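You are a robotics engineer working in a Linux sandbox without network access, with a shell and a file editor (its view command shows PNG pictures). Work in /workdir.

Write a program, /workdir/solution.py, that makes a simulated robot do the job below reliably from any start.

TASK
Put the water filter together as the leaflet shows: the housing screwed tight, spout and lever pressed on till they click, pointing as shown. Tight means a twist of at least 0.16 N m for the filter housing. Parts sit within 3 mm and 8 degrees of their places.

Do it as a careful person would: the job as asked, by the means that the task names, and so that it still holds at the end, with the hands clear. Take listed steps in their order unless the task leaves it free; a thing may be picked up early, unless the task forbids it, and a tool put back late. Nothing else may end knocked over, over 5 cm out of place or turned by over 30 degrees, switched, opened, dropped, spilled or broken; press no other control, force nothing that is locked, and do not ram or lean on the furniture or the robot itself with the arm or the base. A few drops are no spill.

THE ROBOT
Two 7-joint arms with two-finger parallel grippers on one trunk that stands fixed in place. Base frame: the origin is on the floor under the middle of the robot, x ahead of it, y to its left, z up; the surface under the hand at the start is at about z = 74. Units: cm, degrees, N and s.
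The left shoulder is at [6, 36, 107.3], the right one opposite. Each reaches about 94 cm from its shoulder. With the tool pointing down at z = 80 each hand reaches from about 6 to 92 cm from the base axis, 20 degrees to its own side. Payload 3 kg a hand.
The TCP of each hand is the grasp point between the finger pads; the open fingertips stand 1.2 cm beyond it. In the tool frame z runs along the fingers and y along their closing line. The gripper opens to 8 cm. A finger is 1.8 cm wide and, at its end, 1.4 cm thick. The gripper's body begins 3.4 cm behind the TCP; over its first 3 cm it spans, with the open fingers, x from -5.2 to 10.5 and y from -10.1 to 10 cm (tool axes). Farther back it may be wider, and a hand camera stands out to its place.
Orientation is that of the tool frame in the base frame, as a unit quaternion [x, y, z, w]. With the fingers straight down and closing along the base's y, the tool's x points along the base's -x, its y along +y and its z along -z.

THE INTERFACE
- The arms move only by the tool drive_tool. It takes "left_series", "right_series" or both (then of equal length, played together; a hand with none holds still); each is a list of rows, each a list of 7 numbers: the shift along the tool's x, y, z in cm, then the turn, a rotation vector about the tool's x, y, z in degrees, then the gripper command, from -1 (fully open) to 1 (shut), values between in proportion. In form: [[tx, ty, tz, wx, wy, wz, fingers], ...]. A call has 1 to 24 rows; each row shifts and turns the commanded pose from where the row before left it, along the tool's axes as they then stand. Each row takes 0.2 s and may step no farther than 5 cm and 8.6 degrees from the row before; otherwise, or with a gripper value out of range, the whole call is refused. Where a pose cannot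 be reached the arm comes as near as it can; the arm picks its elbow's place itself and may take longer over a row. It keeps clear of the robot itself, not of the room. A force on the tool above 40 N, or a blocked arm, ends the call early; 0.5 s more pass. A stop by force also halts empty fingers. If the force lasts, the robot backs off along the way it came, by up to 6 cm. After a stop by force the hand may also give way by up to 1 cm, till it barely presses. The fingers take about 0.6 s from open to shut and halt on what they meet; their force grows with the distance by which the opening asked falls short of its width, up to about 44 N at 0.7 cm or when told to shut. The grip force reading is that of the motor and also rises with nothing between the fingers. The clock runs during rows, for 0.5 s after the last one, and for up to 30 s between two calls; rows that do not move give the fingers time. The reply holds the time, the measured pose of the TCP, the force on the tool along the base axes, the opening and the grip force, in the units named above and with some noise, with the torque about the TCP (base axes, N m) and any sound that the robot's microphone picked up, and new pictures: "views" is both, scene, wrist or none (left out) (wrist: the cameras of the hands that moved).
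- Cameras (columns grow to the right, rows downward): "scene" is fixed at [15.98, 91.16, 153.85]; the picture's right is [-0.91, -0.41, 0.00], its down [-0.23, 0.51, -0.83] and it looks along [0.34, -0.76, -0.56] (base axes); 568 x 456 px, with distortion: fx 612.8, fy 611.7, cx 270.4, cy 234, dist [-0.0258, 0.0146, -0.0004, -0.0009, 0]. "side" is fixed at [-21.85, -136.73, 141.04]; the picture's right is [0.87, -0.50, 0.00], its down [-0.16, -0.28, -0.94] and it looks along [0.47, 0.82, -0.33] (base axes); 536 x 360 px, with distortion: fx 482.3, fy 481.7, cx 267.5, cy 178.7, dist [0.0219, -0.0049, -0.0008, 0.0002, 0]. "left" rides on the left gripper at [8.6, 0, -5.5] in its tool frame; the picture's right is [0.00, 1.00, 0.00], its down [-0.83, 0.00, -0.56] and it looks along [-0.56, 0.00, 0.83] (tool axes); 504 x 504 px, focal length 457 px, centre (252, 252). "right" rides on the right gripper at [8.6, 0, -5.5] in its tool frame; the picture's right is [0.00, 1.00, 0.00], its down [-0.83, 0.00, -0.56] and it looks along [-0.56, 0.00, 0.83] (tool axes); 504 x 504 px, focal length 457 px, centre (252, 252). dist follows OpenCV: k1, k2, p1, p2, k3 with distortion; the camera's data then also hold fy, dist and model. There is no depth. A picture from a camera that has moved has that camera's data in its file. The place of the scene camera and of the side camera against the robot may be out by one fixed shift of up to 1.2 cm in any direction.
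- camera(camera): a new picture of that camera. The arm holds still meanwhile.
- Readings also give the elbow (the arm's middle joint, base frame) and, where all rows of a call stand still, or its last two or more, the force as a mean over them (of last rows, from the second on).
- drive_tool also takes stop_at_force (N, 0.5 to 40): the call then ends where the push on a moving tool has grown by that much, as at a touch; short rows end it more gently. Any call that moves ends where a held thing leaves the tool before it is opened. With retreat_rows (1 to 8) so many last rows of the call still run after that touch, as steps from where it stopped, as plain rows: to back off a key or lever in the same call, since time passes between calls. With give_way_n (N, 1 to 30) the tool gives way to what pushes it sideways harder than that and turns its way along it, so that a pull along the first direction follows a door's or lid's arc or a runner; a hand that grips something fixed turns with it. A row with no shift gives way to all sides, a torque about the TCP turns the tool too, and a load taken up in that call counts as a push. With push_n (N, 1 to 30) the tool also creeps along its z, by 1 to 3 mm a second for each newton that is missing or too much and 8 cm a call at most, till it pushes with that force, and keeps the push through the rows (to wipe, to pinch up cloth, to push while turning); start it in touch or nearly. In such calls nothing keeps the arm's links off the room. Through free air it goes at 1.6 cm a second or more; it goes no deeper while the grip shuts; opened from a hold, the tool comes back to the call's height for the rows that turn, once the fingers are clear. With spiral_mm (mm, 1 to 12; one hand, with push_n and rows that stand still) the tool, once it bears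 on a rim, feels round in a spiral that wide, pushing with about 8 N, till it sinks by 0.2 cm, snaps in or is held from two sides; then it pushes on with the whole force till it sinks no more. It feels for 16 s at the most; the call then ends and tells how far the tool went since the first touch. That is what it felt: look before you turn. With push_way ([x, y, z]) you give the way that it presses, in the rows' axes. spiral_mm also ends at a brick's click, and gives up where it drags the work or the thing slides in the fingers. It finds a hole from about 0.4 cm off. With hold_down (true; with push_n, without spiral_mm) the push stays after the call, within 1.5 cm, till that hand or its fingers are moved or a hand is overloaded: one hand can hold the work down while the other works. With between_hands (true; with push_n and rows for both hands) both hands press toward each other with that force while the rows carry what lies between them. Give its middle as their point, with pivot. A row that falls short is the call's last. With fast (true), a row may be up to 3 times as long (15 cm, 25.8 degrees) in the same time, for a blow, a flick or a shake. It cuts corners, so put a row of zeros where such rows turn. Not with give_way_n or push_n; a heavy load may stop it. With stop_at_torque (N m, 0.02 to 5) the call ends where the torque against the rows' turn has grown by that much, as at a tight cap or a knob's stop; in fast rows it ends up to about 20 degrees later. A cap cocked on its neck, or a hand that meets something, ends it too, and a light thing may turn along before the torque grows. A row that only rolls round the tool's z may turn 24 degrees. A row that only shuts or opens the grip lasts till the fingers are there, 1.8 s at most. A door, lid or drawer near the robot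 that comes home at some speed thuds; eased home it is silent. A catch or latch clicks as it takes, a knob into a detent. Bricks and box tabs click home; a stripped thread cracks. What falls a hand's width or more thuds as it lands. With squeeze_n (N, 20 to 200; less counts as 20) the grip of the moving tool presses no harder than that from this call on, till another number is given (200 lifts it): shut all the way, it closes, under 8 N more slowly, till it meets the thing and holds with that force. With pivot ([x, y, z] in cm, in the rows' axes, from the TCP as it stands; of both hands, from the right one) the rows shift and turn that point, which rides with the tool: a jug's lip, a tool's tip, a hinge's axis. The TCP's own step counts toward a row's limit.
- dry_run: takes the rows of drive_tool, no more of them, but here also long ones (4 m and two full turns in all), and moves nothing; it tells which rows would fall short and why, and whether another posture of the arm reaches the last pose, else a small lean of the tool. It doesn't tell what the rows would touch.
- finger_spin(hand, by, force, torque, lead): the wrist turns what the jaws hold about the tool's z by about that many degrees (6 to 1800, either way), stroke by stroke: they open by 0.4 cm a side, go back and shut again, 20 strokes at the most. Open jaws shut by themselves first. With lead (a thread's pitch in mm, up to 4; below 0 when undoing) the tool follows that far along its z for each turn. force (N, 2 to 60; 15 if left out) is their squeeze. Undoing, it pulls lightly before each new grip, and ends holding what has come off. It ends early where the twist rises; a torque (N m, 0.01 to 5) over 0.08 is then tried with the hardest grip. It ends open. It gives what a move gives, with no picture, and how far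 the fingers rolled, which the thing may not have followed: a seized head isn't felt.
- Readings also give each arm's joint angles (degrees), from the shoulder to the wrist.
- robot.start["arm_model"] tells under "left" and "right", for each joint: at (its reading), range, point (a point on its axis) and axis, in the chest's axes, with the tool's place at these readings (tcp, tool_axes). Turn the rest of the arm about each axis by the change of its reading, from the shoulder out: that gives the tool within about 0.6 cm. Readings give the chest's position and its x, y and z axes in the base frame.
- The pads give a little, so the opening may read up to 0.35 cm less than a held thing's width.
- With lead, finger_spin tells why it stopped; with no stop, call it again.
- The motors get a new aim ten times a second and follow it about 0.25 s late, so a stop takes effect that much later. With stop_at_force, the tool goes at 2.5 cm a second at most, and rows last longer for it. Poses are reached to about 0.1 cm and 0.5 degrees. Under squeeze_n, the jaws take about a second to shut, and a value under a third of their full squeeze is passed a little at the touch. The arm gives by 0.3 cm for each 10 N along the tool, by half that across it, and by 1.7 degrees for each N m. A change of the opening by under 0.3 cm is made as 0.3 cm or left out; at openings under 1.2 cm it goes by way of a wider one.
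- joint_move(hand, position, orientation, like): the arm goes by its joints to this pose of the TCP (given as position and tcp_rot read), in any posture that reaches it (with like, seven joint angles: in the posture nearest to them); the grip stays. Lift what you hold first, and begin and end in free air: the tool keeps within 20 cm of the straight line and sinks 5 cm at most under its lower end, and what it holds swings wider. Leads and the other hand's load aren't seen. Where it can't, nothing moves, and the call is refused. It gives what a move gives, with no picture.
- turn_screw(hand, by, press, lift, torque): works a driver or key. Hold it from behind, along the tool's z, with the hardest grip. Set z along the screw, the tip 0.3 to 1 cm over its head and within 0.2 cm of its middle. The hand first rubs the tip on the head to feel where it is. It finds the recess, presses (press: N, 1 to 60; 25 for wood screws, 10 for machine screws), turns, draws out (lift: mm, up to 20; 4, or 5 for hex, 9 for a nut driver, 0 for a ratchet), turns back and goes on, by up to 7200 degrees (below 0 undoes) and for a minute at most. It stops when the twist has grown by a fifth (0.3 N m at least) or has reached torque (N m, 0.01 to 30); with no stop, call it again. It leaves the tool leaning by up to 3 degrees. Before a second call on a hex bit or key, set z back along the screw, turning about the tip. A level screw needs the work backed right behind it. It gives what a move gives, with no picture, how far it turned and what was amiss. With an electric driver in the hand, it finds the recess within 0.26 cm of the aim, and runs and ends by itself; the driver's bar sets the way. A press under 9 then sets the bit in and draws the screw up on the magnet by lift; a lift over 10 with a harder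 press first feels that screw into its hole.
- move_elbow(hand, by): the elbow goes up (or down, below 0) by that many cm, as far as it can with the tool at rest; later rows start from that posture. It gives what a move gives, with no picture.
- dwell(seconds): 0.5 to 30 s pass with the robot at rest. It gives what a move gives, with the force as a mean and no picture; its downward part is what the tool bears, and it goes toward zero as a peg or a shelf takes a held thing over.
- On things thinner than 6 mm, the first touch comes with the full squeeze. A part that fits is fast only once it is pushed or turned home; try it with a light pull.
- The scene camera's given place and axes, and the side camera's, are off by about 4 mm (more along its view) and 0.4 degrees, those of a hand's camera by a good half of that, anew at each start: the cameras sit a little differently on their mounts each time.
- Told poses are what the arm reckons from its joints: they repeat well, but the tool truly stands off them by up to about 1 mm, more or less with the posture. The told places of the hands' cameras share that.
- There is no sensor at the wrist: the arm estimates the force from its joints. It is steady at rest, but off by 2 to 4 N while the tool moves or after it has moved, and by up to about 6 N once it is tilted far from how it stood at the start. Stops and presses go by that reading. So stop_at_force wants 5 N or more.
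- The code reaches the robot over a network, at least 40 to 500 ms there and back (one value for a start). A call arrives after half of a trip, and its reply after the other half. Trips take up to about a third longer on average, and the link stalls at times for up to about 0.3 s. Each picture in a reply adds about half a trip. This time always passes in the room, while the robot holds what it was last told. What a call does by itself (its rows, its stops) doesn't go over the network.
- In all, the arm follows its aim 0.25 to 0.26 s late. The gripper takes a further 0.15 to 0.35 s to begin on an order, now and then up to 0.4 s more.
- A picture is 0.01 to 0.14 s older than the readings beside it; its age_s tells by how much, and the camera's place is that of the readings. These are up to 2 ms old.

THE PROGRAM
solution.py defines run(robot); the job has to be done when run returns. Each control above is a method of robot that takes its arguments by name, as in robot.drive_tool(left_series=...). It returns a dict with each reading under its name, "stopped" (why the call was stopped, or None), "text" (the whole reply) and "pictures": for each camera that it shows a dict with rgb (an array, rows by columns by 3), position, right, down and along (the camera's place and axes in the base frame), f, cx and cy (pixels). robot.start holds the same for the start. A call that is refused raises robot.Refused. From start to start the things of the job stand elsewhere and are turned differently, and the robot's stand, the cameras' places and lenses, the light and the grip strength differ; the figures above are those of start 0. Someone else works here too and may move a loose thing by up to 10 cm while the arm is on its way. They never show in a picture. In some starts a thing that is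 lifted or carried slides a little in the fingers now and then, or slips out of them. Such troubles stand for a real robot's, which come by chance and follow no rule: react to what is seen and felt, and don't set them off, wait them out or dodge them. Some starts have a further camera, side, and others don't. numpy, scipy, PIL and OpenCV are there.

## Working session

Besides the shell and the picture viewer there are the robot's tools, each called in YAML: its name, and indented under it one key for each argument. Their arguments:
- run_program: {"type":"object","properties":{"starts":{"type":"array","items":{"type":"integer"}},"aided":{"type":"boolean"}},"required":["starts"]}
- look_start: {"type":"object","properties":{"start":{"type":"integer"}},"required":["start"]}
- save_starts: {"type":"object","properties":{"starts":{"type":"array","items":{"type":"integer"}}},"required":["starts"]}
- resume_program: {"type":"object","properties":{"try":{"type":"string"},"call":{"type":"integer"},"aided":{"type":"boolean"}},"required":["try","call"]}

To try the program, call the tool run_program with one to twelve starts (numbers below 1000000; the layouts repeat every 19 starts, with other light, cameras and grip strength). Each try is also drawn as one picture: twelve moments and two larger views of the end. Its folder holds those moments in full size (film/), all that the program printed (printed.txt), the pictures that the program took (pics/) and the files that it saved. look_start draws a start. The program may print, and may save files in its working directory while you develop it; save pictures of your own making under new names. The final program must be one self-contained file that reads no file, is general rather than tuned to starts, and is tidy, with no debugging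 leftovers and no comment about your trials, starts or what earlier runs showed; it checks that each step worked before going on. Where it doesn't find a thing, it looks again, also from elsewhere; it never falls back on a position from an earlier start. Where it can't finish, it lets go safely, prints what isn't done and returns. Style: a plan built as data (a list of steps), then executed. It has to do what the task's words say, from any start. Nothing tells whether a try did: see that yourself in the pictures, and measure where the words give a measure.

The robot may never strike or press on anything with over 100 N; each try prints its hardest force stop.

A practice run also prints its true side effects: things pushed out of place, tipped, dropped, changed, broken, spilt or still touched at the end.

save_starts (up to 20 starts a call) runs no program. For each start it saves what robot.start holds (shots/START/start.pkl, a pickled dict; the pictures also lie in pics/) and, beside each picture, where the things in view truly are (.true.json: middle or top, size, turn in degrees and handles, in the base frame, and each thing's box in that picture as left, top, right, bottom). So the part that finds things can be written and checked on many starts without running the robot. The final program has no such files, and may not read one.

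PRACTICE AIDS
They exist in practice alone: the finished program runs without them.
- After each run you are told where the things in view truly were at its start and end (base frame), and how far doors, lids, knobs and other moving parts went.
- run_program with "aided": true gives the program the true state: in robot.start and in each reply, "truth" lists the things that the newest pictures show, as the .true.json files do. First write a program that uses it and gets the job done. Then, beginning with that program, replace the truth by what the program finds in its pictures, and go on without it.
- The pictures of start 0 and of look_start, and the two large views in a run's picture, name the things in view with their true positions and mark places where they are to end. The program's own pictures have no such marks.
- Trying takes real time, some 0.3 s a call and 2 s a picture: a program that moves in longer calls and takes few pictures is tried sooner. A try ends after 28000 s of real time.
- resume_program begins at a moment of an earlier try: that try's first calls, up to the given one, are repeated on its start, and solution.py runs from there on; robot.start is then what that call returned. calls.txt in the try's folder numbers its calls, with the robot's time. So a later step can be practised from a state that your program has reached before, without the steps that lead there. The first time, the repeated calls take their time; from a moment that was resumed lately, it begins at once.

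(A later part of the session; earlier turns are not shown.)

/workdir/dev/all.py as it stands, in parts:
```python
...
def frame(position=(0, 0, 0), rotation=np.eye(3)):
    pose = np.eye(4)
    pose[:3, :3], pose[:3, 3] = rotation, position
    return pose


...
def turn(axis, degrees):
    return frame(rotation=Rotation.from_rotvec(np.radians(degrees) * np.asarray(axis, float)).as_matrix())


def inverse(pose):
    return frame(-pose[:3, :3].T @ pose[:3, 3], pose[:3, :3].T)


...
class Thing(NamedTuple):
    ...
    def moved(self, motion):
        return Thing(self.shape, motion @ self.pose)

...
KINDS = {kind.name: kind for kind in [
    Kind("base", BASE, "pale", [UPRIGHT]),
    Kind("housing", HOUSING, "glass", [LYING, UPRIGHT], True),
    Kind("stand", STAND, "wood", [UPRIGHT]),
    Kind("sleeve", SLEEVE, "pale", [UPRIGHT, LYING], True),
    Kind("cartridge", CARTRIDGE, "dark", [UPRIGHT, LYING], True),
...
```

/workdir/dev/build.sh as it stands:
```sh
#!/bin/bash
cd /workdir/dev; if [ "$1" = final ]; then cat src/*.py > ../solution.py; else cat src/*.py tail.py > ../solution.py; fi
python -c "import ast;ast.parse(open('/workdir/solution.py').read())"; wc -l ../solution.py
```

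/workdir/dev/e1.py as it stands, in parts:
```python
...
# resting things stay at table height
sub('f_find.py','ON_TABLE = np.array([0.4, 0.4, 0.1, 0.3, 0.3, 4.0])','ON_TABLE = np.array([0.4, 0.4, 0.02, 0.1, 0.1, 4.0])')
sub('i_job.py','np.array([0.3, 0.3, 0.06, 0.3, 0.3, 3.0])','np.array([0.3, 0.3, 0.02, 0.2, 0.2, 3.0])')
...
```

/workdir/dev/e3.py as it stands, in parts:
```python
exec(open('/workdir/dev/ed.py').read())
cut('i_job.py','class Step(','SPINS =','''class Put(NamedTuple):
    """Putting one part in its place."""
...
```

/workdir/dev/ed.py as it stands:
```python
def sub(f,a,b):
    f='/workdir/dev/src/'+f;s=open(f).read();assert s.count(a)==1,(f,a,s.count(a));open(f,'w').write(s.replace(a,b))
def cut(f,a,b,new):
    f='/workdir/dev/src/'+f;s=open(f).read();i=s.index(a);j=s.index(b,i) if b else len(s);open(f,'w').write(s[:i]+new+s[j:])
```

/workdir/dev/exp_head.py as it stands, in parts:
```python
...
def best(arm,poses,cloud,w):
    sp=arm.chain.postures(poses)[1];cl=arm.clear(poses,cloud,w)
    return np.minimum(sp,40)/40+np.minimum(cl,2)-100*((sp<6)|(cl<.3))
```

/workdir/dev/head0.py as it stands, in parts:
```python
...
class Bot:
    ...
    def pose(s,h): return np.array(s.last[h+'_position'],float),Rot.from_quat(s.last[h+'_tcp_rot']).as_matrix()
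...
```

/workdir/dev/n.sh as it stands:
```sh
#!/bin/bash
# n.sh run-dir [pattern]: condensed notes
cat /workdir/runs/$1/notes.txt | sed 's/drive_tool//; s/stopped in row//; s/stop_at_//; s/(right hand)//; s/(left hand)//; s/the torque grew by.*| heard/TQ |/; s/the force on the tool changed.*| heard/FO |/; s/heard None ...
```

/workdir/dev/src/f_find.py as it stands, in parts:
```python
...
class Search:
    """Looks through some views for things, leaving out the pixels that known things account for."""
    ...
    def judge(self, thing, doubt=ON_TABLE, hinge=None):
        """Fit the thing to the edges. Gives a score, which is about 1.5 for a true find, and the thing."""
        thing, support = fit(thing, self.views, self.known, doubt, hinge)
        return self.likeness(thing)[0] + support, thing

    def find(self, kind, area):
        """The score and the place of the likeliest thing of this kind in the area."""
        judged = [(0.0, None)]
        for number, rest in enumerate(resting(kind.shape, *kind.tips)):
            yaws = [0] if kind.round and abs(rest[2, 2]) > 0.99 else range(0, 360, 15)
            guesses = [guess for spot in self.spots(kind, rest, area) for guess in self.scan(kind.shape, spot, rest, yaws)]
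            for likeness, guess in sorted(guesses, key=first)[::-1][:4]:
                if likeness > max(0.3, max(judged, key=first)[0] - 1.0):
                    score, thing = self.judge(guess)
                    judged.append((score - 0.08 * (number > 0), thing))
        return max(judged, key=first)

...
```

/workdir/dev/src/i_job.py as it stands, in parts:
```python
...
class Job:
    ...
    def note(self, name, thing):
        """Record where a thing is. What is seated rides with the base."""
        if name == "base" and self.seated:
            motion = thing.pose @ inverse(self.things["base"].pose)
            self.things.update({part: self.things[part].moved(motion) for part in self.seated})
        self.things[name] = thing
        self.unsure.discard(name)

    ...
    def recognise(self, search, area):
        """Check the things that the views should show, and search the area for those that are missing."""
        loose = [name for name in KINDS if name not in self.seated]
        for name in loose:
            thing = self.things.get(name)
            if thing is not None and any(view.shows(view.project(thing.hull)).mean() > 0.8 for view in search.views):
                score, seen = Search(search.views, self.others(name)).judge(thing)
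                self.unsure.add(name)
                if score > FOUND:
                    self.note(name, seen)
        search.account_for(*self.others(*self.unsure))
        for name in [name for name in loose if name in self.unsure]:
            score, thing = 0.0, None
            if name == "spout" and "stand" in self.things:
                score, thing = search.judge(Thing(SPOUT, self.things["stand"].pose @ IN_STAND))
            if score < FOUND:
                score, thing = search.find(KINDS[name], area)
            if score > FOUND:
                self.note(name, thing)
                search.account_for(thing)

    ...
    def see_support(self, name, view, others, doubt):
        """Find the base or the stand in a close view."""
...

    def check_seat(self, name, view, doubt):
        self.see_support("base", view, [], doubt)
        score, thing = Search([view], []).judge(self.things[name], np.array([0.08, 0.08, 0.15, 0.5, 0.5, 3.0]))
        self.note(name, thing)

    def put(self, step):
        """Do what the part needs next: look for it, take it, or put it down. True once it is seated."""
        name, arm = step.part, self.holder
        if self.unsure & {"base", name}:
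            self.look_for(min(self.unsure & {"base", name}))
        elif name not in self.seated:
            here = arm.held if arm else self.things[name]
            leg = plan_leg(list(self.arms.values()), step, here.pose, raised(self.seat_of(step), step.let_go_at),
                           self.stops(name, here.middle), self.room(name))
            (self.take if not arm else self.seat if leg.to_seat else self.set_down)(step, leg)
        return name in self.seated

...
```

```bash
cd /workdir/dev && ./n.sh 020_start60 . 190 | sed -n '/TAKE cartridge/,$p' | head -30; grep -h "SLID" ../runs/*/notes.txt | wc -l;  grep  "SLID" ../runs/*/notes.txt | cut -c9-160 | head -30; grep MOVED ../runs/*/notes.txt | cut -c9-180
```

```text
22
021_start61/notes.txt: 22   39.3   SLID seal [-3.86  8.65  2.09] tilt 0 z 74.6 w 2.2
021_start61/notes.txt:160  279.5   SLID housing [ 0.06 -0.11 -0.26] tilt 0 z 83.5 w 3.8
021_start61/notes.txt:207  377.3   SLID spout [-0.02  0.13 -0.22] tilt 3 z 85.1 w 0.9
021_start62/notes.txt:184  337.9   SLID housing [-0.06  0.09 -0.23] tilt 0 z 83.4 w 3.83
021_start63/notes.txt: 48   75.3   SLID cartridge [ 0.17 -0.03 -0.19] tilt 1 z 85.3 w 3.35
021_start63/notes.txt:153  258.1   SLID housing [ 0.2  -0.16 -0.14] tilt 0 z 83.5 w 3.85
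021_start63/notes.txt:160  276.8   SLID housing [ 0.2  -0.13 -0.26] tilt 0 z 83.5 w 3.8
021_start63/notes.txt:167  296.3   SLID housing [ 0.1  -0.15 -0.26] tilt 0 z 83.5 w 3.8
021_start63/notes.txt:174  314.6   SLID housing [ 0.17 -0.15 -0.2 ] tilt 0 z 83.4 w 3.85
021_start63/notes.txt:181  332.4   SLID housing [ 0.23 -0.12 -0.25] tilt 0 z 83.4 w 3.85
021_start63/notes.txt:183  338.6   SLID housing [-0.25  0.04  0.  ] tilt 0 z 83.3 w 3.85
021_start64/notes.txt: 32   58.4   SLID seal [ 0.13  0.   -0.24] tilt 5 z 80.1 w 2.38
021_start65/notes.txt: 30   58.7   SLID seal [ 0.2  -0.02 -0.15] tilt 0 z 80.9 w 2.42
021_start66/notes.txt:169  301.1   SLID housing [ 0.35  0.02 -0.1 ] tilt 0 z 83.1 w 3.8
021_start66/notes.txt:195  345.2   SLID spout [ 0.3   0.05 -0.02] tilt 15 z 82.6 w 0.9
021_start66/notes.txt:196  350.7   SLID spout [ 0.32 -0.03  0.16] tilt 21 z 82.3 w 0.9
023_start61/notes.txt: 34   56.6   SLID seal [ 0.04 -0.   -0.28] tilt 3 z 80.2 w 2.38
023_start63/notes.txt:141  233.5   SLID housing [ 0.26 -0.08 -0.25] tilt 0 z 83.5 w 3.8
023_start63/notes.txt:147  250.3   SLID housing [ 0.19 -0.12 -0.39] tilt 0 z 83.3 w 3.8
023_start63/notes.txt:153  269.5   SLID housing [0.32 0.18 0.5 ] tilt 0 z 83.2 w 3.8
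023_start63/notes.txt:170  300.7   SLID spout [-0.7   0.19 -0.88] tilt 19 z 88.1 w 0.9
026_start63/notes.txt:122  196.9   SLID housing [-0.09  0.2   0.17] tilt 0 z 82.7 w 3.8
022_start61/notes.txt:    if not held and (np.linalg.norm(d)>1.6 or abs(t['tilt']-p['tilt'])>10): _say('  MOVED',t['name'],d,'to',t['centre'],'tilt',t['tilt'],'dyaw',wrap(t
022_start62/notes.txt:    if not held and (np.linalg.norm(d)>1.6 or abs(t['tilt']-p['tilt'])>10): _say('  MOVED',t['name'],d,'to',t['centre'],'tilt',t['tilt'],'dyaw',wrap(t
022_start63/notes.txt:    if not held and (np.linalg.norm(d)>1.6 or abs(t['tilt']-p['tilt'])>10): _say('  MOVED',t['name'],d,'to',t['centre'],'tilt',t['tilt'],'dyaw',wrap(t
022_start64/notes.txt:    if not held and (np.linalg.norm(d)>1.6 or abs(t['tilt']-p['tilt'])>10): _say('  MOVED',t['name'],d,'to',t['centre'],'tilt',t['tilt'],'dyaw',wrap(t
023_start63/notes.txt: 32   52.0   MOVED rubber seal [-0.1  0.  -1.7] to [68.9, -0.2, 77.2] tilt 0 dyaw 0.0 hand 2
023_start63/notes.txt:168  297.5   MOVED spout stand [0.  0.  2.2] to [56.8, -22.6, 77.5] tilt 0 dyaw 0.0 hand 9
023_start63/notes.txt:170  300.7   MOVED spout stand [ 6.8 14.8  3.5] to [63.6, -7.8, 81.0] tilt 22 dyaw -40.0 hand 9cat: /workdir/runs/020_start60/notes.txt: No such file or directory
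```

```bash
cd /workdir/dev && python - <<'E'
from ed import *
sub('f_find.py','''    def find(self, kind, area):''','''    def judge_turn(self, thing):
        """Judge a thing whose place is known well after small turns about the vertical, and take the best."""
        hinge = frame(thing.pose[:3, 3])
        turned = [thing.moved(hinge @ turn(Z, yaw) @ inverse(hinge)) for yaw in (-8, -4, 0, 4, 8)]
        return max([self.judge(guess, np.array([0.05, 0.05, 0.02, 0.2, 0.2, 1.5])) for guess in turned], key=first)

    def find(self, kind, area):''')
sub('i_job.py','''        self.unsure.add(name)
        if score < (0.8''','''        if not KINDS[name].round:
            score, thing = search.judge_turn(thing)
        self.unsure.add(name)
        if score < (0.8''')
cut('i_job.py','    def check_seat(','    def put(','''    def check_seat(self, name, view, doubt):
        self.see_support("base", view, [], doubt)
        search = Search([view], [])
        score, thing = search.judge(self.things[name], np.array([0.08, 0.08, 0.15, 0.5, 0.5, 3.0]))
        if not KINDS[name].round:
            score, thing = search.judge_turn(thing)
        self.note(name, thing)

''')
E
./build.sh
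```

```text
1621 ../solution.py
```

run_program:
  starts: [62,67,68,69,70,71,72,73,74,75,76,77]
  aided: true

```text
start 62: the program ran to its end; ended at 362 s after 203 calls; force stops 0; side effects: none; picture: runs/027_start62/film.png
truly, at the start (base frame, cm): water filter base middle [55.6, -5.0, 76.9], turned -76.0 degrees; rubber seal middle [61.2, 21.6, 74.6], turned -30.0 degrees; carbon cartridge middle [66.8, 28.8, 77.6], turned 51.0 degrees; pleated sleeve middle [33.7, 27.1, 78.2], turned 13.0 degrees; cartridge stopper middle [55.3, -20.6, 75.3], turned -56.0 degrees; filter housing middle [37.8, 7.3, 77.6], turned -90.0 degrees; filter spout middle [38.6, -23.5, 81.1], turned -81.0 degrees; filter lever middle [53.0, 13.5, 74.9], turned -172.0 degrees; upper tier middle [57.5, -40.0, 75.6], turned -180.0 degrees; divider middle [41.5, -42.9, 77.0], turned -180.0 degrees; divider middle [41.5, -47.1, 77.0], turned -180.0 degrees; divider rack middle [41.5, -45.0, 75.1], turned -90.0 degrees; inner lid middle [57.5, -49.5, 74.9], turned -180.0 degrees; spout stand middle [37.8, -18.8, 75.3], turned -81.0 degrees; leaflet middle [76.8, -9.3, 87.3], turned -95.0 degrees; sesame brittle packet middle [48.5, 41.8, 75.3], turned -2.0 degrees
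truly, at the end (base frame, cm): water filter base middle [55.6, -5.0, 76.9], turned -76.0 degrees; rubber seal middle [54.0, -2.0, 77.2], turned -1.0 degrees; carbon cartridge middle [54.0, -2.0, 81.4], turned 48.0 degrees; pleated sleeve middle [54.1, -2.0, 80.8], turned 14.0 degrees; cartridge stopper middle [54.0, -1.9, 85.5], turned -57.0 degrees; filter housing middle [54.0, -2.0, 83.1], turned -166.0 degrees; filter spout middle [61.2, -20.9, 74.8], turned -29.0 degrees; filter lever middle [53.0, 13.5, 74.9], turned -172.0 degrees; teal mailer right inner wall middle [43.5, 51.9, 74.1], turned to 0.0 degrees (shut 90.0, open 0.0); teal mailer right front ear middle [35.6, 58.4, 74.1], turned to -0.0 degrees (shut 90.0, open 0.0); teal mailer right outer wall middle [43.5, 57.8, 74.1], turned to -0.0 degrees (shut 90.0, open 0.0); sesame brittle packet middle [48.5, 41.8, 75.3], turned -2.0 degrees; teal mailer right back ear middle [51.4, 58.4, 74.1], turned to 0.0 degrees (shut 90.0, open 0.0); teal mailer front wall middle [35.5, 69.0, 74.1], turned to 0.0 degrees (shut 90.0, open 0.0); spout stand middle [37.8, -18.8, 75.3], turned -81.0 degrees; teal mailer middle [43.5, 69.0, 74.1], turned -90.0 degrees
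truly, parts that move: teal mailer right inner wall turns from 90 (shut) to 0 (open) degrees: 0 at the start, 0 to 0 on the way, 0 at the end; teal mailer right front ear turns from 90 (shut) to 0 (open) degrees: -0 at the start, -0 to -0 on the way, -0 at the end; teal mailer right outer wall turns from 90 (shut) to 0 (open) degrees: -0 at the start, -0 to -0 on the way, -0 at the end; teal mailer right back ear turns from 90 (shut) to 0 (open) degrees: 0 at the start, 0 to 0 on the way, 0 at the end; teal mailer front wall turns from 90 (shut) to 0 (open) degrees: 0 at the start, 0 to 0 on the way, 0 at the end; teal mailer back wall turns from 90 (shut) to 0 (open) degrees: -0 at the start, -0 to -0 on the way, -0 at the end; teal mailer right lid wing turns from 90 (shut) to 0 (open) degrees: 0 at the start, 0 to 0 on the way, 0 at the end
 arm can take the {step.part} as it lies")
<run_path>.Trouble: no arm can take the spout as it lies

start 67: the program ran to its end; ended at 496 s after 262 calls; force stops 0; side effects: none; picture: runs/027_start67/film.png
truly, at the start (base frame, cm): water filter base middle [60.8, 3.9, 76.9], turned 140.0 degrees; rubber seal middle [58.6, 20.8, 74.6], turned 152.0 degrees; carbon cartridge middle [69.8, 27.0, 77.6], turned 47.0 degrees; pleated sleeve middle [45.0, 11.8, 78.2], turned 9.0 degrees; cartridge stopper middle [68.9, -16.7, 75.3], turned -48.0 degrees; filter housing middle [59.7, -25.9, 77.6], turned -1.0 degrees; filter spout middle [38.6, -13.1, 81.1], turned -88.0 degrees; filter lever middle [44.6, 4.5, 74.9], turned 120.0 degrees; sesame brittle packet middle [53.5, 41.8, 75.3], turned -2.0 degrees; leaflet middle [84.8, -5.7, 87.3], turned -93.0 degrees; upper tier middle [62.5, -40.0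, 75.6], turned -180.0 degrees; spout stand middle [38.4, -8.4, 75.3], turned -88.0 degrees; divider middle [46.5, -42.9, 77.0], turned -180.0 degrees; divider middle [46.5, -47.1, 77.0], turned -180.0 degrees; divider rack middle [46.5, -45.0, 75.1], turned -90.0 degrees; inner lid middle [62.5, -49.5, 74.9], turned -180.0 degrees
truly, at the end (base frame, cm): water filter base middle [58.5, 5.1, 76.9], turned 124.0 degrees; rubber seal middle [61.1, 2.9, 77.2], turned 139.0 degrees; carbon cartridge middle [61.1, 2.9, 81.4], turned 13.0 degrees; pleated sleeve middle [61.1, 2.8, 80.8], turned -11.0 degrees; cartridge stopper middle [61.1, 2.9, 85.5], turned -56.0 degrees; filter housing middle [61.1, 2.9, 83.1], turned 121.0 degrees; filter spout middle [53.4, 10.9, 83.0], turned 124.0 degrees; filter lever middle [59.8, 11.4, 78.0], turned 124.0 degrees; divider middle [46.5, -47.1, 77.0], turned -180.0 degrees; divider middle [46.5, -42.9, 77.0], turned -180.0 degrees; teal mailer right front ear middle [40.6, 58.4, 74.1], turned to -0.0 degrees (shut 90.0, open 0.0); divider rack middle [46.5, -45.0, 75.1], turned -90.0 degrees; teal mailer right inner wall middle [48.5, 51.9, 74.1], turned to 0.0 degrees (shut 90.0, open 0.0); teal mailer right outer wall middle [48.5, 57.8, 74.1], turned to -0.0 degrees (shut 90.0, open 0.0); omelette cup middle [47.5, -69.5, 76.1], turned -99.0 degrees; sesame brittle packet middle [53.5, 41.8, 75.3], turned -2.0 degrees
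truly, parts that move: teal mailer right inner wall turns from 90 (shut) to 0 (open) degrees: 0 at the start, 0 to 0 on the way, 0 at the end; teal mailer right front ear turns from 90 (shut) to 0 (open) degrees: -0 at the start, -0 to -0 on the way, -0 at the end; teal mailer right outer wall turns from 90 (shut) to 0 (open) degrees: -0 at the start, -0 to -0 on the way, -0 at the end; teal mailer front wall turns from 90 (shut) to 0 (open) degrees: 0 at the start, 0 to 0 on the way, 0 at the end; teal mailer right back ear turns from 90 (shut) to 0 (open) degrees: 0 at the start, 0 to 0 on the way, 0 at the end; teal mailer back wall turns from 90 (shut) to 0 (open) degrees: -0 at the start, -0 to -0 on the way, -0 at the end; teal mailer right lid wing turns from 90 (shut) to 0 (open) degrees: 0 at the start, 0 to 0 on the way, 0 at the end

start 68: the program did not end by itself; ended at 11925 s after 6219 calls; force stops 0; side effects: wf housing is still touched; picture: runs/027_start68/film.png
truly, at the start (base frame, cm): water filter base middle [51.3, -9.8, 76.9], turned 6.0 degrees; rubber seal middle [29.2, 10.9, 74.6], turned -84.0 degrees; carbon cartridge middle [55.7, 22.8, 77.6], turned 20.0 degrees; pleated sleeve middle [36.6, 22.2, 78.2], turned 56.0 degrees; cartridge stopper middle [39.2, 8.5, 75.3], turned 97.0 degrees; filter housing middle [51.1, 10.2, 77.6], turned -89.0 degrees; filter spout middle [50.5, -33.9, 81.1], turned -54.0 degrees; filter lever middle [31.6, -21.2, 74.9], turned -155.0 degrees; leaflet middle [76.2, 2.5, 87.3], turned -87.0 degrees; spout stand middle [47.7, -30.1, 75.3], turned -54.0 degrees; sesame brittle packet middle [43.5, 36.8, 75.3], turned -2.0 degrees; upper tier middle [52.5, -45.0, 75.6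], turned -180.0 degrees; divider middle [36.5, -47.9, 77.0], turned -180.0 degrees
truly, at the end (base frame, cm): water filter base middle [51.3, -9.8, 76.9], turned 2.0 degrees; rubber seal middle [48.1, -10.8, 77.2], turned -100.0 degrees; carbon cartridge middle [48.1, -10.8, 81.4], turned 19.0 degrees; pleated sleeve middle [48.1, -10.8, 80.8], turned 58.0 degrees; cartridge stopper middle [48.1, -10.8, 85.5], turned 84.0 degrees; filter housing middle [48.0, -10.8, 83.8], turned 52.0 degrees; filter spout middle [50.5, -33.9, 81.1], turned -54.0 degrees; filter lever middle [31.6, -21.2, 74.9], turned -155.0 degrees; spout stand middle [47.7, -30.1, 75.3], turned -54.0 degrees; divider middle [36.5, -52.1, 77.0], turned -180.0 degrees; divider middle [36.5, -47.9, 77.0], turned -180.0 degrees; leaflet middle [76.2, 2.5, 87.3], turned -87.0 degrees; divider rack middle [36.5, -50.0, 75.1], turned -90.0 degrees; inner lid middle [52.5, -54.5, 74.9], turned -180.0 degrees; upper tier middle [52.5, -45.0, 75.6], turned -180.0 degrees; rice tier middle [49.5, -70.0, 76.1], turned -90.0 degrees
truly, parts that move: teal mailer right outer wall turns from 90 (shut) to 0 (open) degrees: -0 at the start, -0 to -0 on the way, -0 at the end; teal mailer right wall top turns from 90 (shut) to 0 (open) degrees: 0 at the start, 0 to 0 on the way, 0 at the end; teal mailer right inner wall turns from 90 (shut) to 0 (open) degrees: 0 at the start, 0 to 0 on the way, 0 at the end; teal mailer right front ear turns from 90 (shut) to 0 (open) degrees: -0 at the start, -0 to -0 on the way, -0 at the end; teal mailer right back ear turns from 90 (shut) to 0 (open) degrees: 0 at the start, 0 to 0 on the way, 0 at the end; teal mailer front wall turns from 90 (shut) to 0 (open) degrees: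 0 at the start, 0 to 0 on the way, 0 at the end; teal mailer right lid wing turns from 90 (shut) to 0 (open) degrees: 0 at the start, 0 to 0 on the way, 0 at the end

start 69: the program ran to its end; ended at 123 s after 60 calls; force stops 0; side effects: wf seal is still touched; picture: runs/027_start69/film.png
truly, at the start (base frame, cm): water filter base middle [57.4, 2.3, 76.9], turned 2.0 degrees; rubber seal middle [46.8, 13.1, 74.6], turned 84.0 degrees; carbon cartridge middle [43.6, -3.3, 77.6], turned -126.0 degrees; pleated sleeve middle [53.7, 25.6, 78.2], turned -68.0 degrees; cartridge stopper middle [39.5, 3.9, 75.4], turned 90.0 degrees; filter housing middle [61.4, -16.0, 77.6], turned -112.0 degrees; filter spout middle [39.0, -26.4, 81.1], turned -121.0 degrees; filter lever middle [42.1, 6.0, 74.9], turned -125.0 degrees; spout stand middle [41.4, -22.4, 75.3], turned -121.0 degrees; divider middle [41.5, -42.9, 77.0], turned -180.0 degrees; divider middle [41.5, -47.1, 77.0], turned -180.0 degrees; sesame brittle packet middle [48.5, 41.8, 75.3], turned -2.0 degrees; upper tier middle [57.5, -40.0, 75.6], turned -180.0 degrees; divider rack middle [41.5, -45.0, 75.1], turned -90.0 degrees; leaflet middle [82.0, -6.8, 87.3], turned -84.0 degrees; inner lid middle [57.5, -49.5, 74.9], turned -180.0 degrees
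truly, at the end (base frame, cm): water filter base middle [57.2, 2.4, 76.9], turned 1.0 degrees; rubber seal middle [54.0, 1.3, 95.8], turned 84.0 degrees; carbon cartridge middle [43.6, -3.3, 77.6], turned -126.0 degrees; pleated sleeve middle [53.7, 25.6, 78.2], turned -68.0 degrees; cartridge stopper middle [39.5, 3.9, 75.4], turned 90.0 degrees; filter housing middle [61.4, -16.0, 77.6], turned -112.0 degrees; filter spout middle [39.0, -26.4, 81.1], turned -121.0 degrees; filter lever middle [42.1, 6.0, 74.9], turned -125.0 degrees; divider middle [41.5, -47.1, 77.0], turned -180.0 degrees; leaflet middle [82.0, -6.8, 87.3], turned -84.0 degrees; divider middle [41.5, -42.9, 77.0], turned -180.0 degrees; divider rack middle [41.5, -45.0, 75.1], turned -90.0 degrees; spout stand middle [41.4, -22.4, 75.3], turned -121.0 degrees; omelette cup middle [42.5, -69.5, 76.1], turned -99.0 degrees; rice tier middle [54.5, -65.0, 76.1], turned -90.0 degrees; inner lid middle [57.5, -49.5, 74.9], turned -180.0 degrees
truly, parts that move: teal mailer right inner wall turns from 90 (shut) to 0 (open) degrees: 0 at the start, 0 to 0 on the way, 0 at the end; teal mailer right wall top turns from 90 (shut) to 0 (open) degrees: 0 at the start, 0 to 0 on the way, 0 at the end; teal mailer right front ear turns from 90 (shut) to 0 (open) degrees: -0 at the start, -0 to -0 on the way, -0 at the end; teal mailer right outer wall turns from 90 (shut) to 0 (open) degrees: -0 at the start, -0 to -0 on the way, -0 at the end; teal mailer right back ear turns from 90 (shut) to 0 (open) degrees: 0 at the start, 0 to 0 on the way, 0 at the end; teal mailer front wall turns from 90 (shut) to 0 (open) degrees: 0 at the start, 0 to 0 on the way, 0 at the end
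 new grip on the {step.part}")
<run_path>.Trouble: there is no place to take a new grip on the seal

start 70: the program ran to its end; ended at 401 s after 229 calls; force stops 0; side effects: none; picture: runs/027_start70/film.png
truly, at the start (base frame, cm): water filter base middle [55.9, 1.2, 76.9], turned 85.0 degrees; rubber seal middle [38.4, 20.8, 74.6], turned 89.0 degrees; carbon cartridge middle [47.4, 28.8, 77.6], turned -58.0 degrees; pleated sleeve middle [61.3, 22.0, 78.2], turned -64.0 degrees; cartridge stopper middle [50.1, 14.8, 75.3], turned -65.0 degrees; filter housing middle [64.1, -19.8, 77.6], turned -93.0 degrees; filter spout middle [35.2, -9.2, 81.1], turned -112.0 degrees; filter lever middle [45.3, 14.9, 74.9], turned 43.0 degrees; upper tier middle [57.5, -35.0, 75.6], turned -180.0 degrees; leaflet middle [82.4, 2.7, 87.3], turned -91.0 degrees; inner lid middle [57.5, -44.5, 74.9], turned -180.0 degrees; sesame brittle packet middle [48.5, 46.8, 75.3], turned -2.0 degrees; divider middle [41.5, -37.9, 77.0], turned -180.0 degrees; divider middle [41.5, -42.1, 77.0], turned -180.0 degrees; divider rack middle [41.5, -40.0, 75.1], turned -90.0 degrees; spout stand middle [36.9, -4.8, 75.3], turned -112.0 degrees
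truly, at the end (base frame, cm): water filter base middle [55.8, 1.0, 76.9], turned 87.0 degrees; rubber seal middle [56.5, -2.3, 77.2], turned 86.0 degrees; carbon cartridge middle [56.5, -2.3, 81.4], turned -72.0 degrees; pleated sleeve middle [56.5, -2.3, 80.8], turned -74.0 degrees; cartridge stopper middle [56.5, -2.3, 85.5], turned -66.0 degrees; filter housing middle [56.5, -2.3, 83.1], turned 148.0 degrees; filter spout middle [55.4, 8.7, 83.0], turned 86.0 degrees; filter lever middle [60.6, 5.2, 78.0], turned 87.0 degrees; divider middle [41.5, -42.1, 77.0], turned -180.0 degrees; divider middle [41.5, -37.9, 77.0], turned -180.0 degrees; omelette cup middle [42.5, -64.5, 76.1], turned -99.0 degrees; teal mailer right inner wall middle [43.5, 56.8, 74.1], turned to 0.0 degrees (shut 90.0, open 0.0); sesame brittle packet middle [48.5, 46.8, 75.3], turned -2.0 degrees; teal mailer right wall top middle [43.5, 59.8, 74.1], turned to 0.0 degrees (shut 90.0, open 0.0); divider rack middle [41.5, -40.0, 75.1], turned -90.0 degrees; teal mailer right front ear middle [35.6, 63.4, 74.1], turned to -0.0 degrees (shut 90.0, open 0.0)
truly, parts that move: teal mailer right inner wall turns from 90 (shut) to 0 (open) degrees: 0 at the start, 0 to 0 on the way, 0 at the end; teal mailer right wall top turns from 90 (shut) to 0 (open) degrees: 0 at the start, 0 to 0 on the way, 0 at the end; teal mailer right front ear turns from 90 (shut) to 0 (open) degrees: -0 at the start, -0 to -0 on the way, -0 at the end; teal mailer right outer wall turns from 90 (shut) to 0 (open) degrees: -0 at the start, -0 to -0 on the way, -0 at the end; teal mailer right back ear turns from 90 (shut) to 0 (open) degrees: 0 at the start, 0 to 0 on the way, 0 at the end; teal mailer front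 wall turns from 90 (shut) to 0 (open) degrees: 0 at the start, 0 to 0 on the way, 0 at the end

start 71: the program ran to its end; ended at 576 s after 314 calls; force stops 0; side effects: none; picture: runs/027_start71/film.png
truly, at the start (base frame, cm): water filter base middle [52.4, -8.3, 76.9], turned -97.0 degrees; rubber seal middle [36.7, -4.8, 74.6], turned -56.0 degrees; carbon cartridge middle [28.9, 13.9, 77.6], turned 35.0 degrees; pleated sleeve middle [41.7, 6.9, 78.2], turned -107.0 degrees; cartridge stopper middle [33.6, 3.6, 75.3], turned -24.0 degrees; filter housing middle [48.0, -30.0, 77.6], turned -88.0 degrees; filter spout middle [32.3, -32.6, 81.1], turned -105.0 degrees; filter lever middle [59.3, 4.9, 74.9], turned -46.0 degrees; upper tier middle [52.5, -50.0, 75.6], turned -180.0 degrees; leaflet middle [75.5, -5.3, 87.3], turned -83.0 degrees; inner lid middle [52.5, -59.5, 74.9], turned -180.0 degrees; divider middle [36.5, -52.9, 77.0], turned -180.0 degrees; spout stand middle [33.5, -28.1, 75.3], turned -105.0 degrees; sesame brittle packet middle [43.5, 31.8, 75.3], turned -2.0 degrees; divider middle [36.5, -57.1, 77.0], turned -180.0 degrees; divider rack middle [36.5, -55.0, 75.1], turned -90.0 degrees
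truly, at the end (base frame, cm): water filter base middle [52.3, -8.1, 76.9], turned -99.0 degrees; rubber seal middle [51.9, -4.7, 77.2], turned -52.0 degrees; carbon cartridge middle [51.9, -4.7, 81.4], turned 29.0 degrees; pleated sleeve middle [52.0, -4.7, 80.8], turned -115.0 degrees; cartridge stopper middle [52.0, -4.7, 85.5], turned -33.0 degrees; filter housing middle [51.9, -4.7, 83.1], turned -143.0 degrees; filter spout middle [32.3, -32.6, 81.1], turned -105.0 degrees; filter lever middle [59.3, 4.9, 74.9], turned -46.0 degrees; divider middle [36.5, -52.9, 77.0], turned -180.0 degrees; divider middle [36.5, -57.1, 77.0], turned -180.0 degrees; divider rack middle [36.5, -55.0, 75.1], turned -90.0 degrees; upper tier middle [52.5, -50.0, 75.6], turned -180.0 degrees; inner lid middle [52.5, -59.5, 74.9], turned -180.0 degrees; rice tier middle [49.5, -75.0, 76.1], turned -90.0 degrees; spout stand middle [33.5, -28.1, 75.3], turned -105.0 degrees; sesame brittle packet middle [43.5, 31.8, 75.3], turned -2.0 degrees
truly, parts that move: teal mailer right outer wall turns from 90 (shut) to 0 (open) degrees: -0 at the start, -0 to -0 on the way, -0 at the end; teal mailer right wall top turns from 90 (shut) to 0 (open) degrees: 0 at the start, 0 to 0 on the way, 0 at the end; teal mailer right front ear turns from 90 (shut) to 0 (open) degrees: -0 at the start, -0 to -0 on the way, -0 at the end; teal mailer right back ear turns from 90 (shut) to 0 (open) degrees: 0 at the start, 0 to 0 on the way, 0 at the end; teal mailer right inner wall turns from 90 (shut) to 0 (open) degrees: 0 at the start, 0 to 0 on the way, 0 at the end; teal mailer front wall turns from 90 (shut) to 0 (open) degrees: 0 at the start, 0 to 0 on the way, 0 at the end; teal mailer back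 wall turns from 90 (shut) to 0 (open) degrees: -0 at the start, -0 to -0 on the way, -0 at the end

<run_path>.Trouble: the left arm did not get where it should: it found no way there; nothing moved

start 72: the program ran to its end; ended at 439 s after 229 calls; force stops 0; side effects: none; picture: runs/027_start72/film.png
truly, at the start (base frame, cm): water filter base middle [63.6, -2.1, 76.9], turned 180.0 degrees; rubber seal middle [37.5, -8.7, 74.6], turned -179.0 degrees; carbon cartridge middle [55.1, 15.2, 77.6], turned -57.0 degrees; pleated sleeve middle [70.4, 21.3, 78.2], turned 84.0 degrees; cartridge stopper middle [48.3, -25.4, 75.3], turned 36.0 degrees; filter housing middle [41.2, 8.8, 77.6], turned 135.0 degrees; filter spout middle [48.9, -12.0, 81.1], turned -98.0 degrees; filter lever middle [56.5, 27.9, 74.9], turned 101.0 degrees; divider middle [46.5, -37.9, 77.0], turned -180.0 degrees; divider middle [46.5, -42.1, 77.0], turned -180.0 degrees; upper tier middle [62.5, -35.0, 75.6], turned -180.0 degrees; divider rack middle [46.5, -40.0, 75.1], turned -90.0 degrees; leaflet middle [89.0, 5.4, 87.3], turned -98.0 degrees; inner lid middle [62.5, -44.5, 74.9], turned -180.0 degrees; spout stand middle [49.6, -7.4, 75.3], turned -98.0 degrees; sesame brittle packet middle [53.5, 46.8, 75.3], turned -2.0 degrees
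truly, at the end (base frame, cm): water filter base middle [63.6, -1.5, 76.9], turned 178.0 degrees; rubber seal middle [66.9, -0.7, 77.2], turned 178.0 degrees; carbon cartridge middle [67.0, -0.7, 81.4], turned -56.0 degrees; pleated sleeve middle [67.0, -0.7, 80.8], turned 82.0 degrees; cartridge stopper middle [67.0, -0.7, 85.5], turned 35.0 degrees; filter housing middle [67.0, -0.7, 83.1], turned 173.0 degrees; filter spout middle [55.9, -2.2, 83.0], turned 179.0 degrees; filter lever middle [59.3, 3.2, 78.0], turned 178.0 degrees; divider middle [46.5, -42.1, 77.0], turned -180.0 degrees; divider middle [46.5, -37.9, 77.0], turned -180.0 degrees; omelette cup middle [47.5, -64.5, 76.1], turned -99.0 degrees; teal mailer right inner wall middle [48.5, 56.9, 74.1], turned to 0.0 degrees (shut 90.0, open 0.0); teal mailer right front ear middle [40.6, 63.4, 74.1], turned to -0.0 degrees (shut 90.0, open 0.0); teal mailer right wall top middle [48.5, 59.8, 74.1], turned to 0.0 degrees (shut 90.0, open 0.0); divider rack middle [46.5, -40.0, 75.1], turned -90.0 degrees; sesame brittle packet middle [53.5, 46.8, 75.3], turned -2.0 degrees
truly, parts that move: teal mailer right inner wall turns from 90 (shut) to 0 (open) degrees: 0 at the start, 0 to 0 on the way, 0 at the end; teal mailer right wall top turns from 90 (shut) to 0 (open) degrees: 0 at the start, 0 to 0 on the way, 0 at the end; teal mailer right outer wall turns from 90 (shut) to 0 (open) degrees: -0 at the start, -0 to -0 on the way, -0 at the end; teal mailer right back ear turns from 90 (shut) to 0 (open) degrees: 0 at the start, 0 to 0 on the way, 0 at the end; teal mailer back wall turns from 90 (shut) to 0 (open) degrees: -0 at the start, -0 to -0 on the way, -0 at the end; teal mailer right front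 ear turns from 90 (shut) to 0 (open) degrees: -0 at the start, -0 to -0 on the way, -0 at the end

start 73: the program ran to its end; ended at 201 s after 128 calls; force stops 0; side effects: none; picture: runs/027_start73/film.png
truly, at the start (base frame, cm): water filter base middle [58.6, 7.8, 76.9], turned 99.0 degrees; rubber seal middle [39.3, 17.1, 74.6], turned 63.0 degrees; carbon cartridge middle [71.6, 21.0, 77.6], turned 105.0 degrees; pleated sleeve middle [60.0, 30.4, 78.2], turned 120.0 degrees; cartridge stopper middle [39.8, -5.8, 75.3], turned -121.0 degrees; filter housing middle [67.8, -10.7, 77.6], turned 168.0 degrees; filter spout middle [54.3, -17.6, 81.1], turned -82.0 degrees; filter lever middle [45.8, 18.3, 74.9], turned 94.0 degrees; divider middle [46.5, -37.9, 77.0], turned -180.0 degrees; spout stand middle [53.6, -13.0, 75.3], turned -82.0 degrees; upper tier middle [62.5, -35.0, 75.6], turned -180.0 degrees; divider middle [46.5, -42.1, 77.0], turned -180.0 degrees; divider rack middle [46.5, -40.0, 75.1], turned -90.0 degrees; sesame brittle packet middle [53.5, 46.8, 75.3], turned -2.0 degrees; inner lid middle [62.5, -44.5, 74.9], turned -180.0 degrees
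truly, at the end (base frame, cm): water filter base middle [58.7, 6.3, 76.9], turned 101.0 degrees; rubber seal middle [60.2, 3.2, 77.2], turned 43.0 degrees; carbon cartridge middle [60.3, 3.3, 81.4], turned 100.0 degrees; pleated sleeve middle [60.2, 3.2, 80.8], turned 116.0 degrees; cartridge stopper middle [60.2, 3.2, 85.5], turned -124.0 degrees; filter housing middle [63.2, -15.1, 77.6], turned 114.0 degrees; filter spout middle [54.3, -17.6, 81.1], turned -82.0 degrees; filter lever middle [45.8, 18.3, 74.9], turned 94.0 degrees; sesame brittle packet middle [53.5, 46.8, 75.3], turned -2.0 degrees; spout stand middle [53.6, -13.0, 75.3], turned -82.0 degrees; leaflet middle [87.6, 10.0, 87.3], turned -92.0 degrees
rm can take the {step.part} as it lies")
<run_path>.Trouble: no arm can take the housing as it lies

start 74: the program ran to its end; ended at 459 s after 206 calls; force stops 0; side effects: none; picture: runs/027_start74/film.png
truly, at the start (base frame, cm): water filter base middle [58.7, -12.6, 76.9], turned -63.0 degrees; rubber seal middle [46.6, 11.1, 74.6], turned -167.0 degrees; carbon cartridge middle [41.6, -13.0, 77.6], turned 52.0 degrees; pleated sleeve middle [51.8, 4.4, 78.2], turned -52.0 degrees; cartridge stopper middle [42.4, -0.6, 75.3], turned 53.0 degrees; filter housing middle [54.8, -37.7, 77.6], turned -17.0 degrees; filter spout middle [40.8, -29.2, 81.1], turned -81.0 degrees; filter lever middle [40.4, 11.2, 74.9], turned 164.0 degrees; leaflet middle [80.1, -4.5, 87.3], turned -90.0 degrees; spout stand middle [40.1, -24.6, 75.3], turned -81.0 degrees; divider middle [41.5, -52.9, 77.0], turned -180.0 degrees; divider middle [41.5, -57.1, 77.0], turned -180.0 degrees; divider rack middle [41.5, -55.0, 75.1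], turned -90.0 degrees; upper tier middle [57.5, -50.0, 75.6], turned -180.0 degrees; sesame brittle packet middle [48.5, 31.8, 75.3], turned -2.0 degrees
truly, at the end (base frame, cm): water filter base middle [58.7, -12.7, 76.9], turned -64.0 degrees; rubber seal middle [56.4, -10.1, 77.2], turned -174.0 degrees; carbon cartridge middle [56.4, -10.1, 81.4], turned 49.0 degrees; pleated sleeve middle [56.5, -10.1, 80.8], turned -57.0 degrees; cartridge stopper middle [56.4, -10.2, 85.5], turned 50.0 degrees; filter housing middle [56.4, -10.1, 83.1], turned -168.0 degrees; filter spout middle [63.0, -19.1, 83.0], turned -60.0 degrees; filter lever middle [56.6, -18.7, 78.0], turned -65.0 degrees; divider middle [41.5, -52.9, 77.0], turned -180.0 degrees; divider middle [41.5, -57.1, 77.0], turned -180.0 degrees; divider rack middle [41.5, -55.0, 75.1], turned -90.0 degrees; teal mailer right front ear middle [35.6, 48.4, 74.1], turned to -0.0 degrees (shut 90.0, open 0.0); teal mailer right outer wall middle [43.5, 47.8, 74.1], turned to -0.0 degrees (shut 90.0, open 0.0); teal mailer front wall middle [35.5, 59.0, 74.1], turned to 0.0 degrees (shut 90.0, open 0.0); teal mailer middle [43.5, 59.0, 74.1], turned -90.0 degrees; teal mailer right wall top middle [43.5, 44.8, 74.1], turned to 0.0 degrees (shut 90.0, open 0.0)
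truly, parts that move: teal mailer right front ear turns from 90 (shut) to 0 (open) degrees: -0 at the start, -0 to -0 on the way, -0 at the end; teal mailer right outer wall turns from 90 (shut) to 0 (open) degrees: -0 at the start, -0 to -0 on the way, -0 at the end; teal mailer front wall turns from 90 (shut) to 0 (open) degrees: 0 at the start, 0 to 0 on the way, 0 at the end; teal mailer right wall top turns from 90 (shut) to 0 (open) degrees: 0 at the start, 0 to 0 on the way, 0 at the end; teal mailer right inner wall turns from 90 (shut) to 0 (open) degrees: 0 at the start, 0 to 0 on the way, 0 at the end; teal mailer right back ear turns from 90 (shut) to 0 (open) degrees: 0 at the start, 0 to 0 on the way, 0 at the end; teal mailer back wall turns from 90 (shut) to 0 (open) degrees: -0 at the start, -0 to -0 on the way, -0 at the end

start 75: the program ran to its end; ended at 469 s after 234 calls; force stops 0; side effects: none; picture: runs/027_start75/film.png
truly, at the start (base frame, cm): water filter base middle [59.2, -7.9, 76.9], turned 12.0 degrees; rubber seal middle [55.6, 26.1, 74.6], turned -92.0 degrees; carbon cartridge middle [61.5, 18.1, 77.6], turned -106.0 degrees; pleated sleeve middle [49.9, 17.6, 78.2], turned 5.0 degrees; cartridge stopper middle [42.3, 18.0, 75.3], turned 87.0 degrees; filter housing middle [40.3, 8.6, 77.6], turned -7.0 degrees; filter spout middle [41.1, -25.6, 81.1], turned -73.0 degrees; filter lever middle [57.0, 6.5, 74.9], turned 175.0 degrees; sesame brittle packet middle [48.5, 41.8, 75.3], turned -2.0 degrees; upper tier middle [57.5, -40.0, 75.6], turned -180.0 degrees; spout stand middle [39.7, -21.1, 75.3], turned -73.0 degrees; divider middle [41.5, -42.9, 77.0], turned -180.0 degrees; teal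 mailer right inner wall middle [43.5, 51.8, 74.1], turned to 0.0 degrees (shut 90.0, open 0.0); inner lid middle [57.5, -49.5, 74.9], turned -180.0 degrees; divider middle [41.5, -47.1, 77.0], turned -180.0 degrees; teal mailer right wall top middle [43.5, 54.8, 74.1], turned to 0.0 degrees (shut 90.0, open 0.0)
truly, at the end (base frame, cm): water filter base middle [58.5, -7.7, 76.9], turned 8.0 degrees; rubber seal middle [55.3, -9.0, 77.2], turned -96.0 degrees; carbon cartridge middle [55.3, -9.0, 81.4], turned -112.0 degrees; pleated sleeve middle [55.3, -9.0, 80.8], turned -1.0 degrees; cartridge stopper middle [55.3, -9.0, 85.5], turned 94.0 degrees; filter housing middle [55.3, -9.0, 83.1], turned -45.0 degrees; filter spout middle [65.9, -5.6, 83.0], turned 13.0 degrees; filter lever middle [63.6, -11.6, 78.0], turned 8.0 degrees; divider middle [41.5, -47.1, 77.0], turned -180.0 degrees; divider middle [41.5, -42.9, 77.0], turned -180.0 degrees; divider rack middle [41.5, -45.0, 75.1], turned -90.0 degrees; teal mailer right inner wall middle [43.5, 51.8, 74.1], turned to 0.0 degrees (shut 90.0, open 0.0); teal mailer right wall top middle [43.5, 54.8, 74.1], turned to 0.0 degrees (shut 90.0, open 0.0); teal mailer right front ear middle [35.6, 58.4, 74.1], turned to -0.0 degrees (shut 90.0, open 0.0); teal mailer right outer wall middle [43.5, 57.7, 74.1], turned to -0.0 degrees (shut 90.0, open 0.0); sesame brittle packet middle [48.5, 41.8, 75.3], turned -2.0 degrees
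truly, parts that move: teal mailer right inner wall turns from 90 (shut) to 0 (open) degrees: 0 at the start, 0 to 0 on the way, 0 at the end; teal mailer right wall top turns from 90 (shut) to 0 (open) degrees: 0 at the start, 0 to 0 on the way, 0 at the end; teal mailer right front ear turns from 90 (shut) to 0 (open) degrees: -0 at the start, -0 to -0 on the way, -0 at the end; teal mailer right outer wall turns from 90 (shut) to 0 (open) degrees: -0 at the start, -0 to -0 on the way, -0 at the end; teal mailer right back ear turns from 90 (shut) to 0 (open) degrees: 0 at the start, 0 to 0 on the way, 0 at the end; teal mailer front wall turns from 90 (shut) to 0 (open) degrees: 0 at the start, 0 to 0 on the way, 0 at the end; teal mailer right lid wing turns from 90 (shut) to 0 (open) degrees: 0 at the start, 0 to 0 on the way, 0 at the end

start 76: the program ran to its end; ended at 17 s after 15 calls; force stops 0; side effects: none; picture: runs/027_start76/film.png
truly, at the start (base frame, cm): water filter base middle [65.0, -3.1, 76.9], turned -177.0 degrees; rubber seal middle [57.9, -19.3, 74.6], turned 9.0 degrees; carbon cartridge middle [52.9, 12.5, 77.6], turned 59.0 degrees; pleated sleeve middle [53.6, 21.9, 78.2], turned 71.0 degrees; cartridge stopper middle [40.0, -17.3, 75.3], turned -10.0 degrees; filter housing middle [69.0, -21.6, 77.6], turned 28.0 degrees; filter spout middle [50.9, -25.1, 81.1], turned -60.0 degrees; filter lever middle [48.4, -2.5, 74.9], turned -171.0 degrees; spout stand middle [48.6, -21.0, 75.3], turned -60.0 degrees; divider middle [46.5, -47.9, 77.0], turned -180.0 degrees; upper tier middle [62.5, -45.0, 75.6], turned -180.0 degrees; divider rack middle [46.5, -50.0, 75.1], turned -90.0 degrees; divider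 middle [46.5, -52.1, 77.0], turned -180.0 degrees; leaflet middle [88.7, -6.1, 87.3], turned -97.0 degrees; sesame brittle packet middle [53.5, 36.8, 75.3], turned -2.0 degrees
truly, at the end (base frame, cm): water filter base middle [65.0, -3.1, 76.9], turned -177.0 degrees; rubber seal middle [57.9, -19.3, 74.6], turned 9.0 degrees; carbon cartridge middle [52.9, 12.5, 77.6], turned 59.0 degrees; pleated sleeve middle [53.6, 21.9, 78.2], turned 71.0 degrees; cartridge stopper middle [40.0, -17.3, 75.3], turned -10.0 degrees; filter housing middle [69.0, -21.6, 77.6], turned 28.0 degrees; filter spout middle [50.9, -25.1, 81.1], turned -60.0 degrees; filter lever middle [48.4, -2.5, 74.9], turned -171.0 degrees; teal mailer right front ear middle [40.6, 53.4, 74.1], turned to -0.0 degrees (shut 90.0, open 0.0); teal mailer right outer wall middle [48.5, 52.8, 74.1], turned to -0.0 degrees (shut 90.0, open 0.0); teal mailer right wall top middle [48.5, 49.8, 74.1], turned to 0.0 degrees (shut 90.0, open 0.0); teal mailer right inner wall middle [48.5, 46.9, 74.1], turned to 0.0 degrees (shut 90.0, open 0.0); teal mailer front wall middle [40.5, 64.0, 74.1], turned to 0.0 degrees (shut 90.0, open 0.0); teal mailer middle [48.5, 64.0, 74.1], turned -90.0 degrees; teal mailer right back ear middle [56.4, 53.4, 74.1], turned to 0.0 degrees (shut 90.0, open 0.0); sesame brittle packet middle [53.5, 36.8, 75.3], turned -2.0 degrees
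truly, parts that move: teal mailer right front ear turns from 90 (shut) to 0 (open) degrees: -0 at the start, -0 to -0 on the way, -0 at the end; teal mailer right outer wall turns from 90 (shut) to 0 (open) degrees: -0 at the start, -0 to -0 on the way, -0 at the end; teal mailer right wall top turns from 90 (shut) to 0 (open) degrees: 0 at the start, 0 to 0 on the way, 0 at the end; teal mailer right inner wall turns from 90 (shut) to 0 (open) degrees: 0 at the start, 0 to 0 on the way, 0 at the end; teal mailer front wall turns from 90 (shut) to 0 (open) degrees: 0 at the start, 0 to 0 on the way, 0 at the end; teal mailer right back ear turns from 90 (shut) to 0 (open) degrees: 0 at the start, 0 to 0 on the way, 0 at the end
o arm can take the {step.part} as it lies")
<run_path>.Trouble: no arm can take the seal as it lies

start 77: the program ran to its end; ended at 353 s after 193 calls; force stops 0; side effects: none; picture: runs/027_start77/film.png
truly, at the start (base frame, cm): water filter base middle [53.6, 5.0, 76.9], turned -115.0 degrees; rubber seal middle [37.3, 25.8, 74.6], turned -2.0 degrees; carbon cartridge middle [28.8, 12.5, 77.6], turned 120.0 degrees; pleated sleeve middle [55.8, 27.7, 78.2], turned -58.0 degrees; cartridge stopper middle [51.5, -22.8, 75.3], turned 180.0 degrees; filter housing middle [32.8, -0.1, 77.6], turned 42.0 degrees; filter spout middle [37.2, -26.2, 81.1], turned -89.0 degrees; filter lever middle [38.1, 19.0, 74.9], turned 124.0 degrees; upper tier middle [52.5, -40.0, 75.6], turned -180.0 degrees; leaflet middle [76.7, -8.3, 87.3], turned -88.0 degrees; inner lid middle [52.5, -49.5, 74.9], turned -180.0 degrees; divider middle [36.5, -42.9, 77.0], turned -180.0 degrees; divider middle [36.5, -47.1, 77.0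], turned -180.0 degrees; spout stand middle [37.1, -21.5, 75.3], turned -89.0 degrees; divider rack middle [36.5, -45.0, 75.1], turned -90.0 degrees; sesame brittle packet middle [43.5, 41.8, 75.3], turned -2.0 degrees
truly, at the end (base frame, cm): water filter base middle [53.6, 5.0, 76.9], turned -115.0 degrees; rubber seal middle [54.2, 8.4, 77.2], turned -9.0 degrees; carbon cartridge middle [54.2, 8.4, 81.4], turned 123.0 degrees; pleated sleeve middle [54.2, 8.5, 80.8], turned -53.0 degrees; cartridge stopper middle [54.2, 8.5, 85.5], turned -178.0 degrees; filter housing middle [54.2, 8.4, 83.9], turned -10.0 degrees; filter spout middle [37.2, -26.2, 81.1], turned -89.0 degrees; filter lever middle [38.1, 19.0, 74.9], turned 124.0 degrees; leaflet middle [76.7, -8.3, 87.3], turned -88.0 degrees; divider middle [36.5, -47.1, 77.0], turned -180.0 degrees; divider middle [36.5, -42.9, 77.0], turned -180.0 degrees; divider rack middle [36.5, -45.0, 75.1], turned -90.0 degrees; omelette cup middle [37.5, -69.5, 76.1], turned -99.0 degrees; inner lid middle [52.5, -49.5, 74.9], turned -180.0 degrees; rice tier middle [49.5, -65.0, 76.1], turned -90.0 degrees; spout stand middle [37.1, -21.5, 75.3], turned -89.0 degrees
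truly, parts that move: teal mailer right inner wall turns from 90 (shut) to 0 (open) degrees: 0 at the start, 0 to 0 on the way, 0 at the end; teal mailer right wall top turns from 90 (shut) to 0 (open) degrees: 0 at the start, 0 to 0 on the way, 0 at the end; teal mailer right outer wall turns from 90 (shut) to 0 (open) degrees: -0 at the start, -0 to -0 on the way, -0 at the end; teal mailer right front ear turns from 90 (shut) to 0 (open) degrees: -0 at the start, -0 to -0 on the way, -0 at the end; teal mailer right back ear turns from 90 (shut) to 0 (open) degrees: 0 at the start, 0 to 0 on the way, 0 at the end; teal mailer right lid wing turns from 90 (shut) to 0 (open) degrees: 0 at the start, 0 to 0 on the way, 0 at the end
ped or 'out of reach'}")
<run_path>.Trouble: the left arm did not get where it should: out of reach
```

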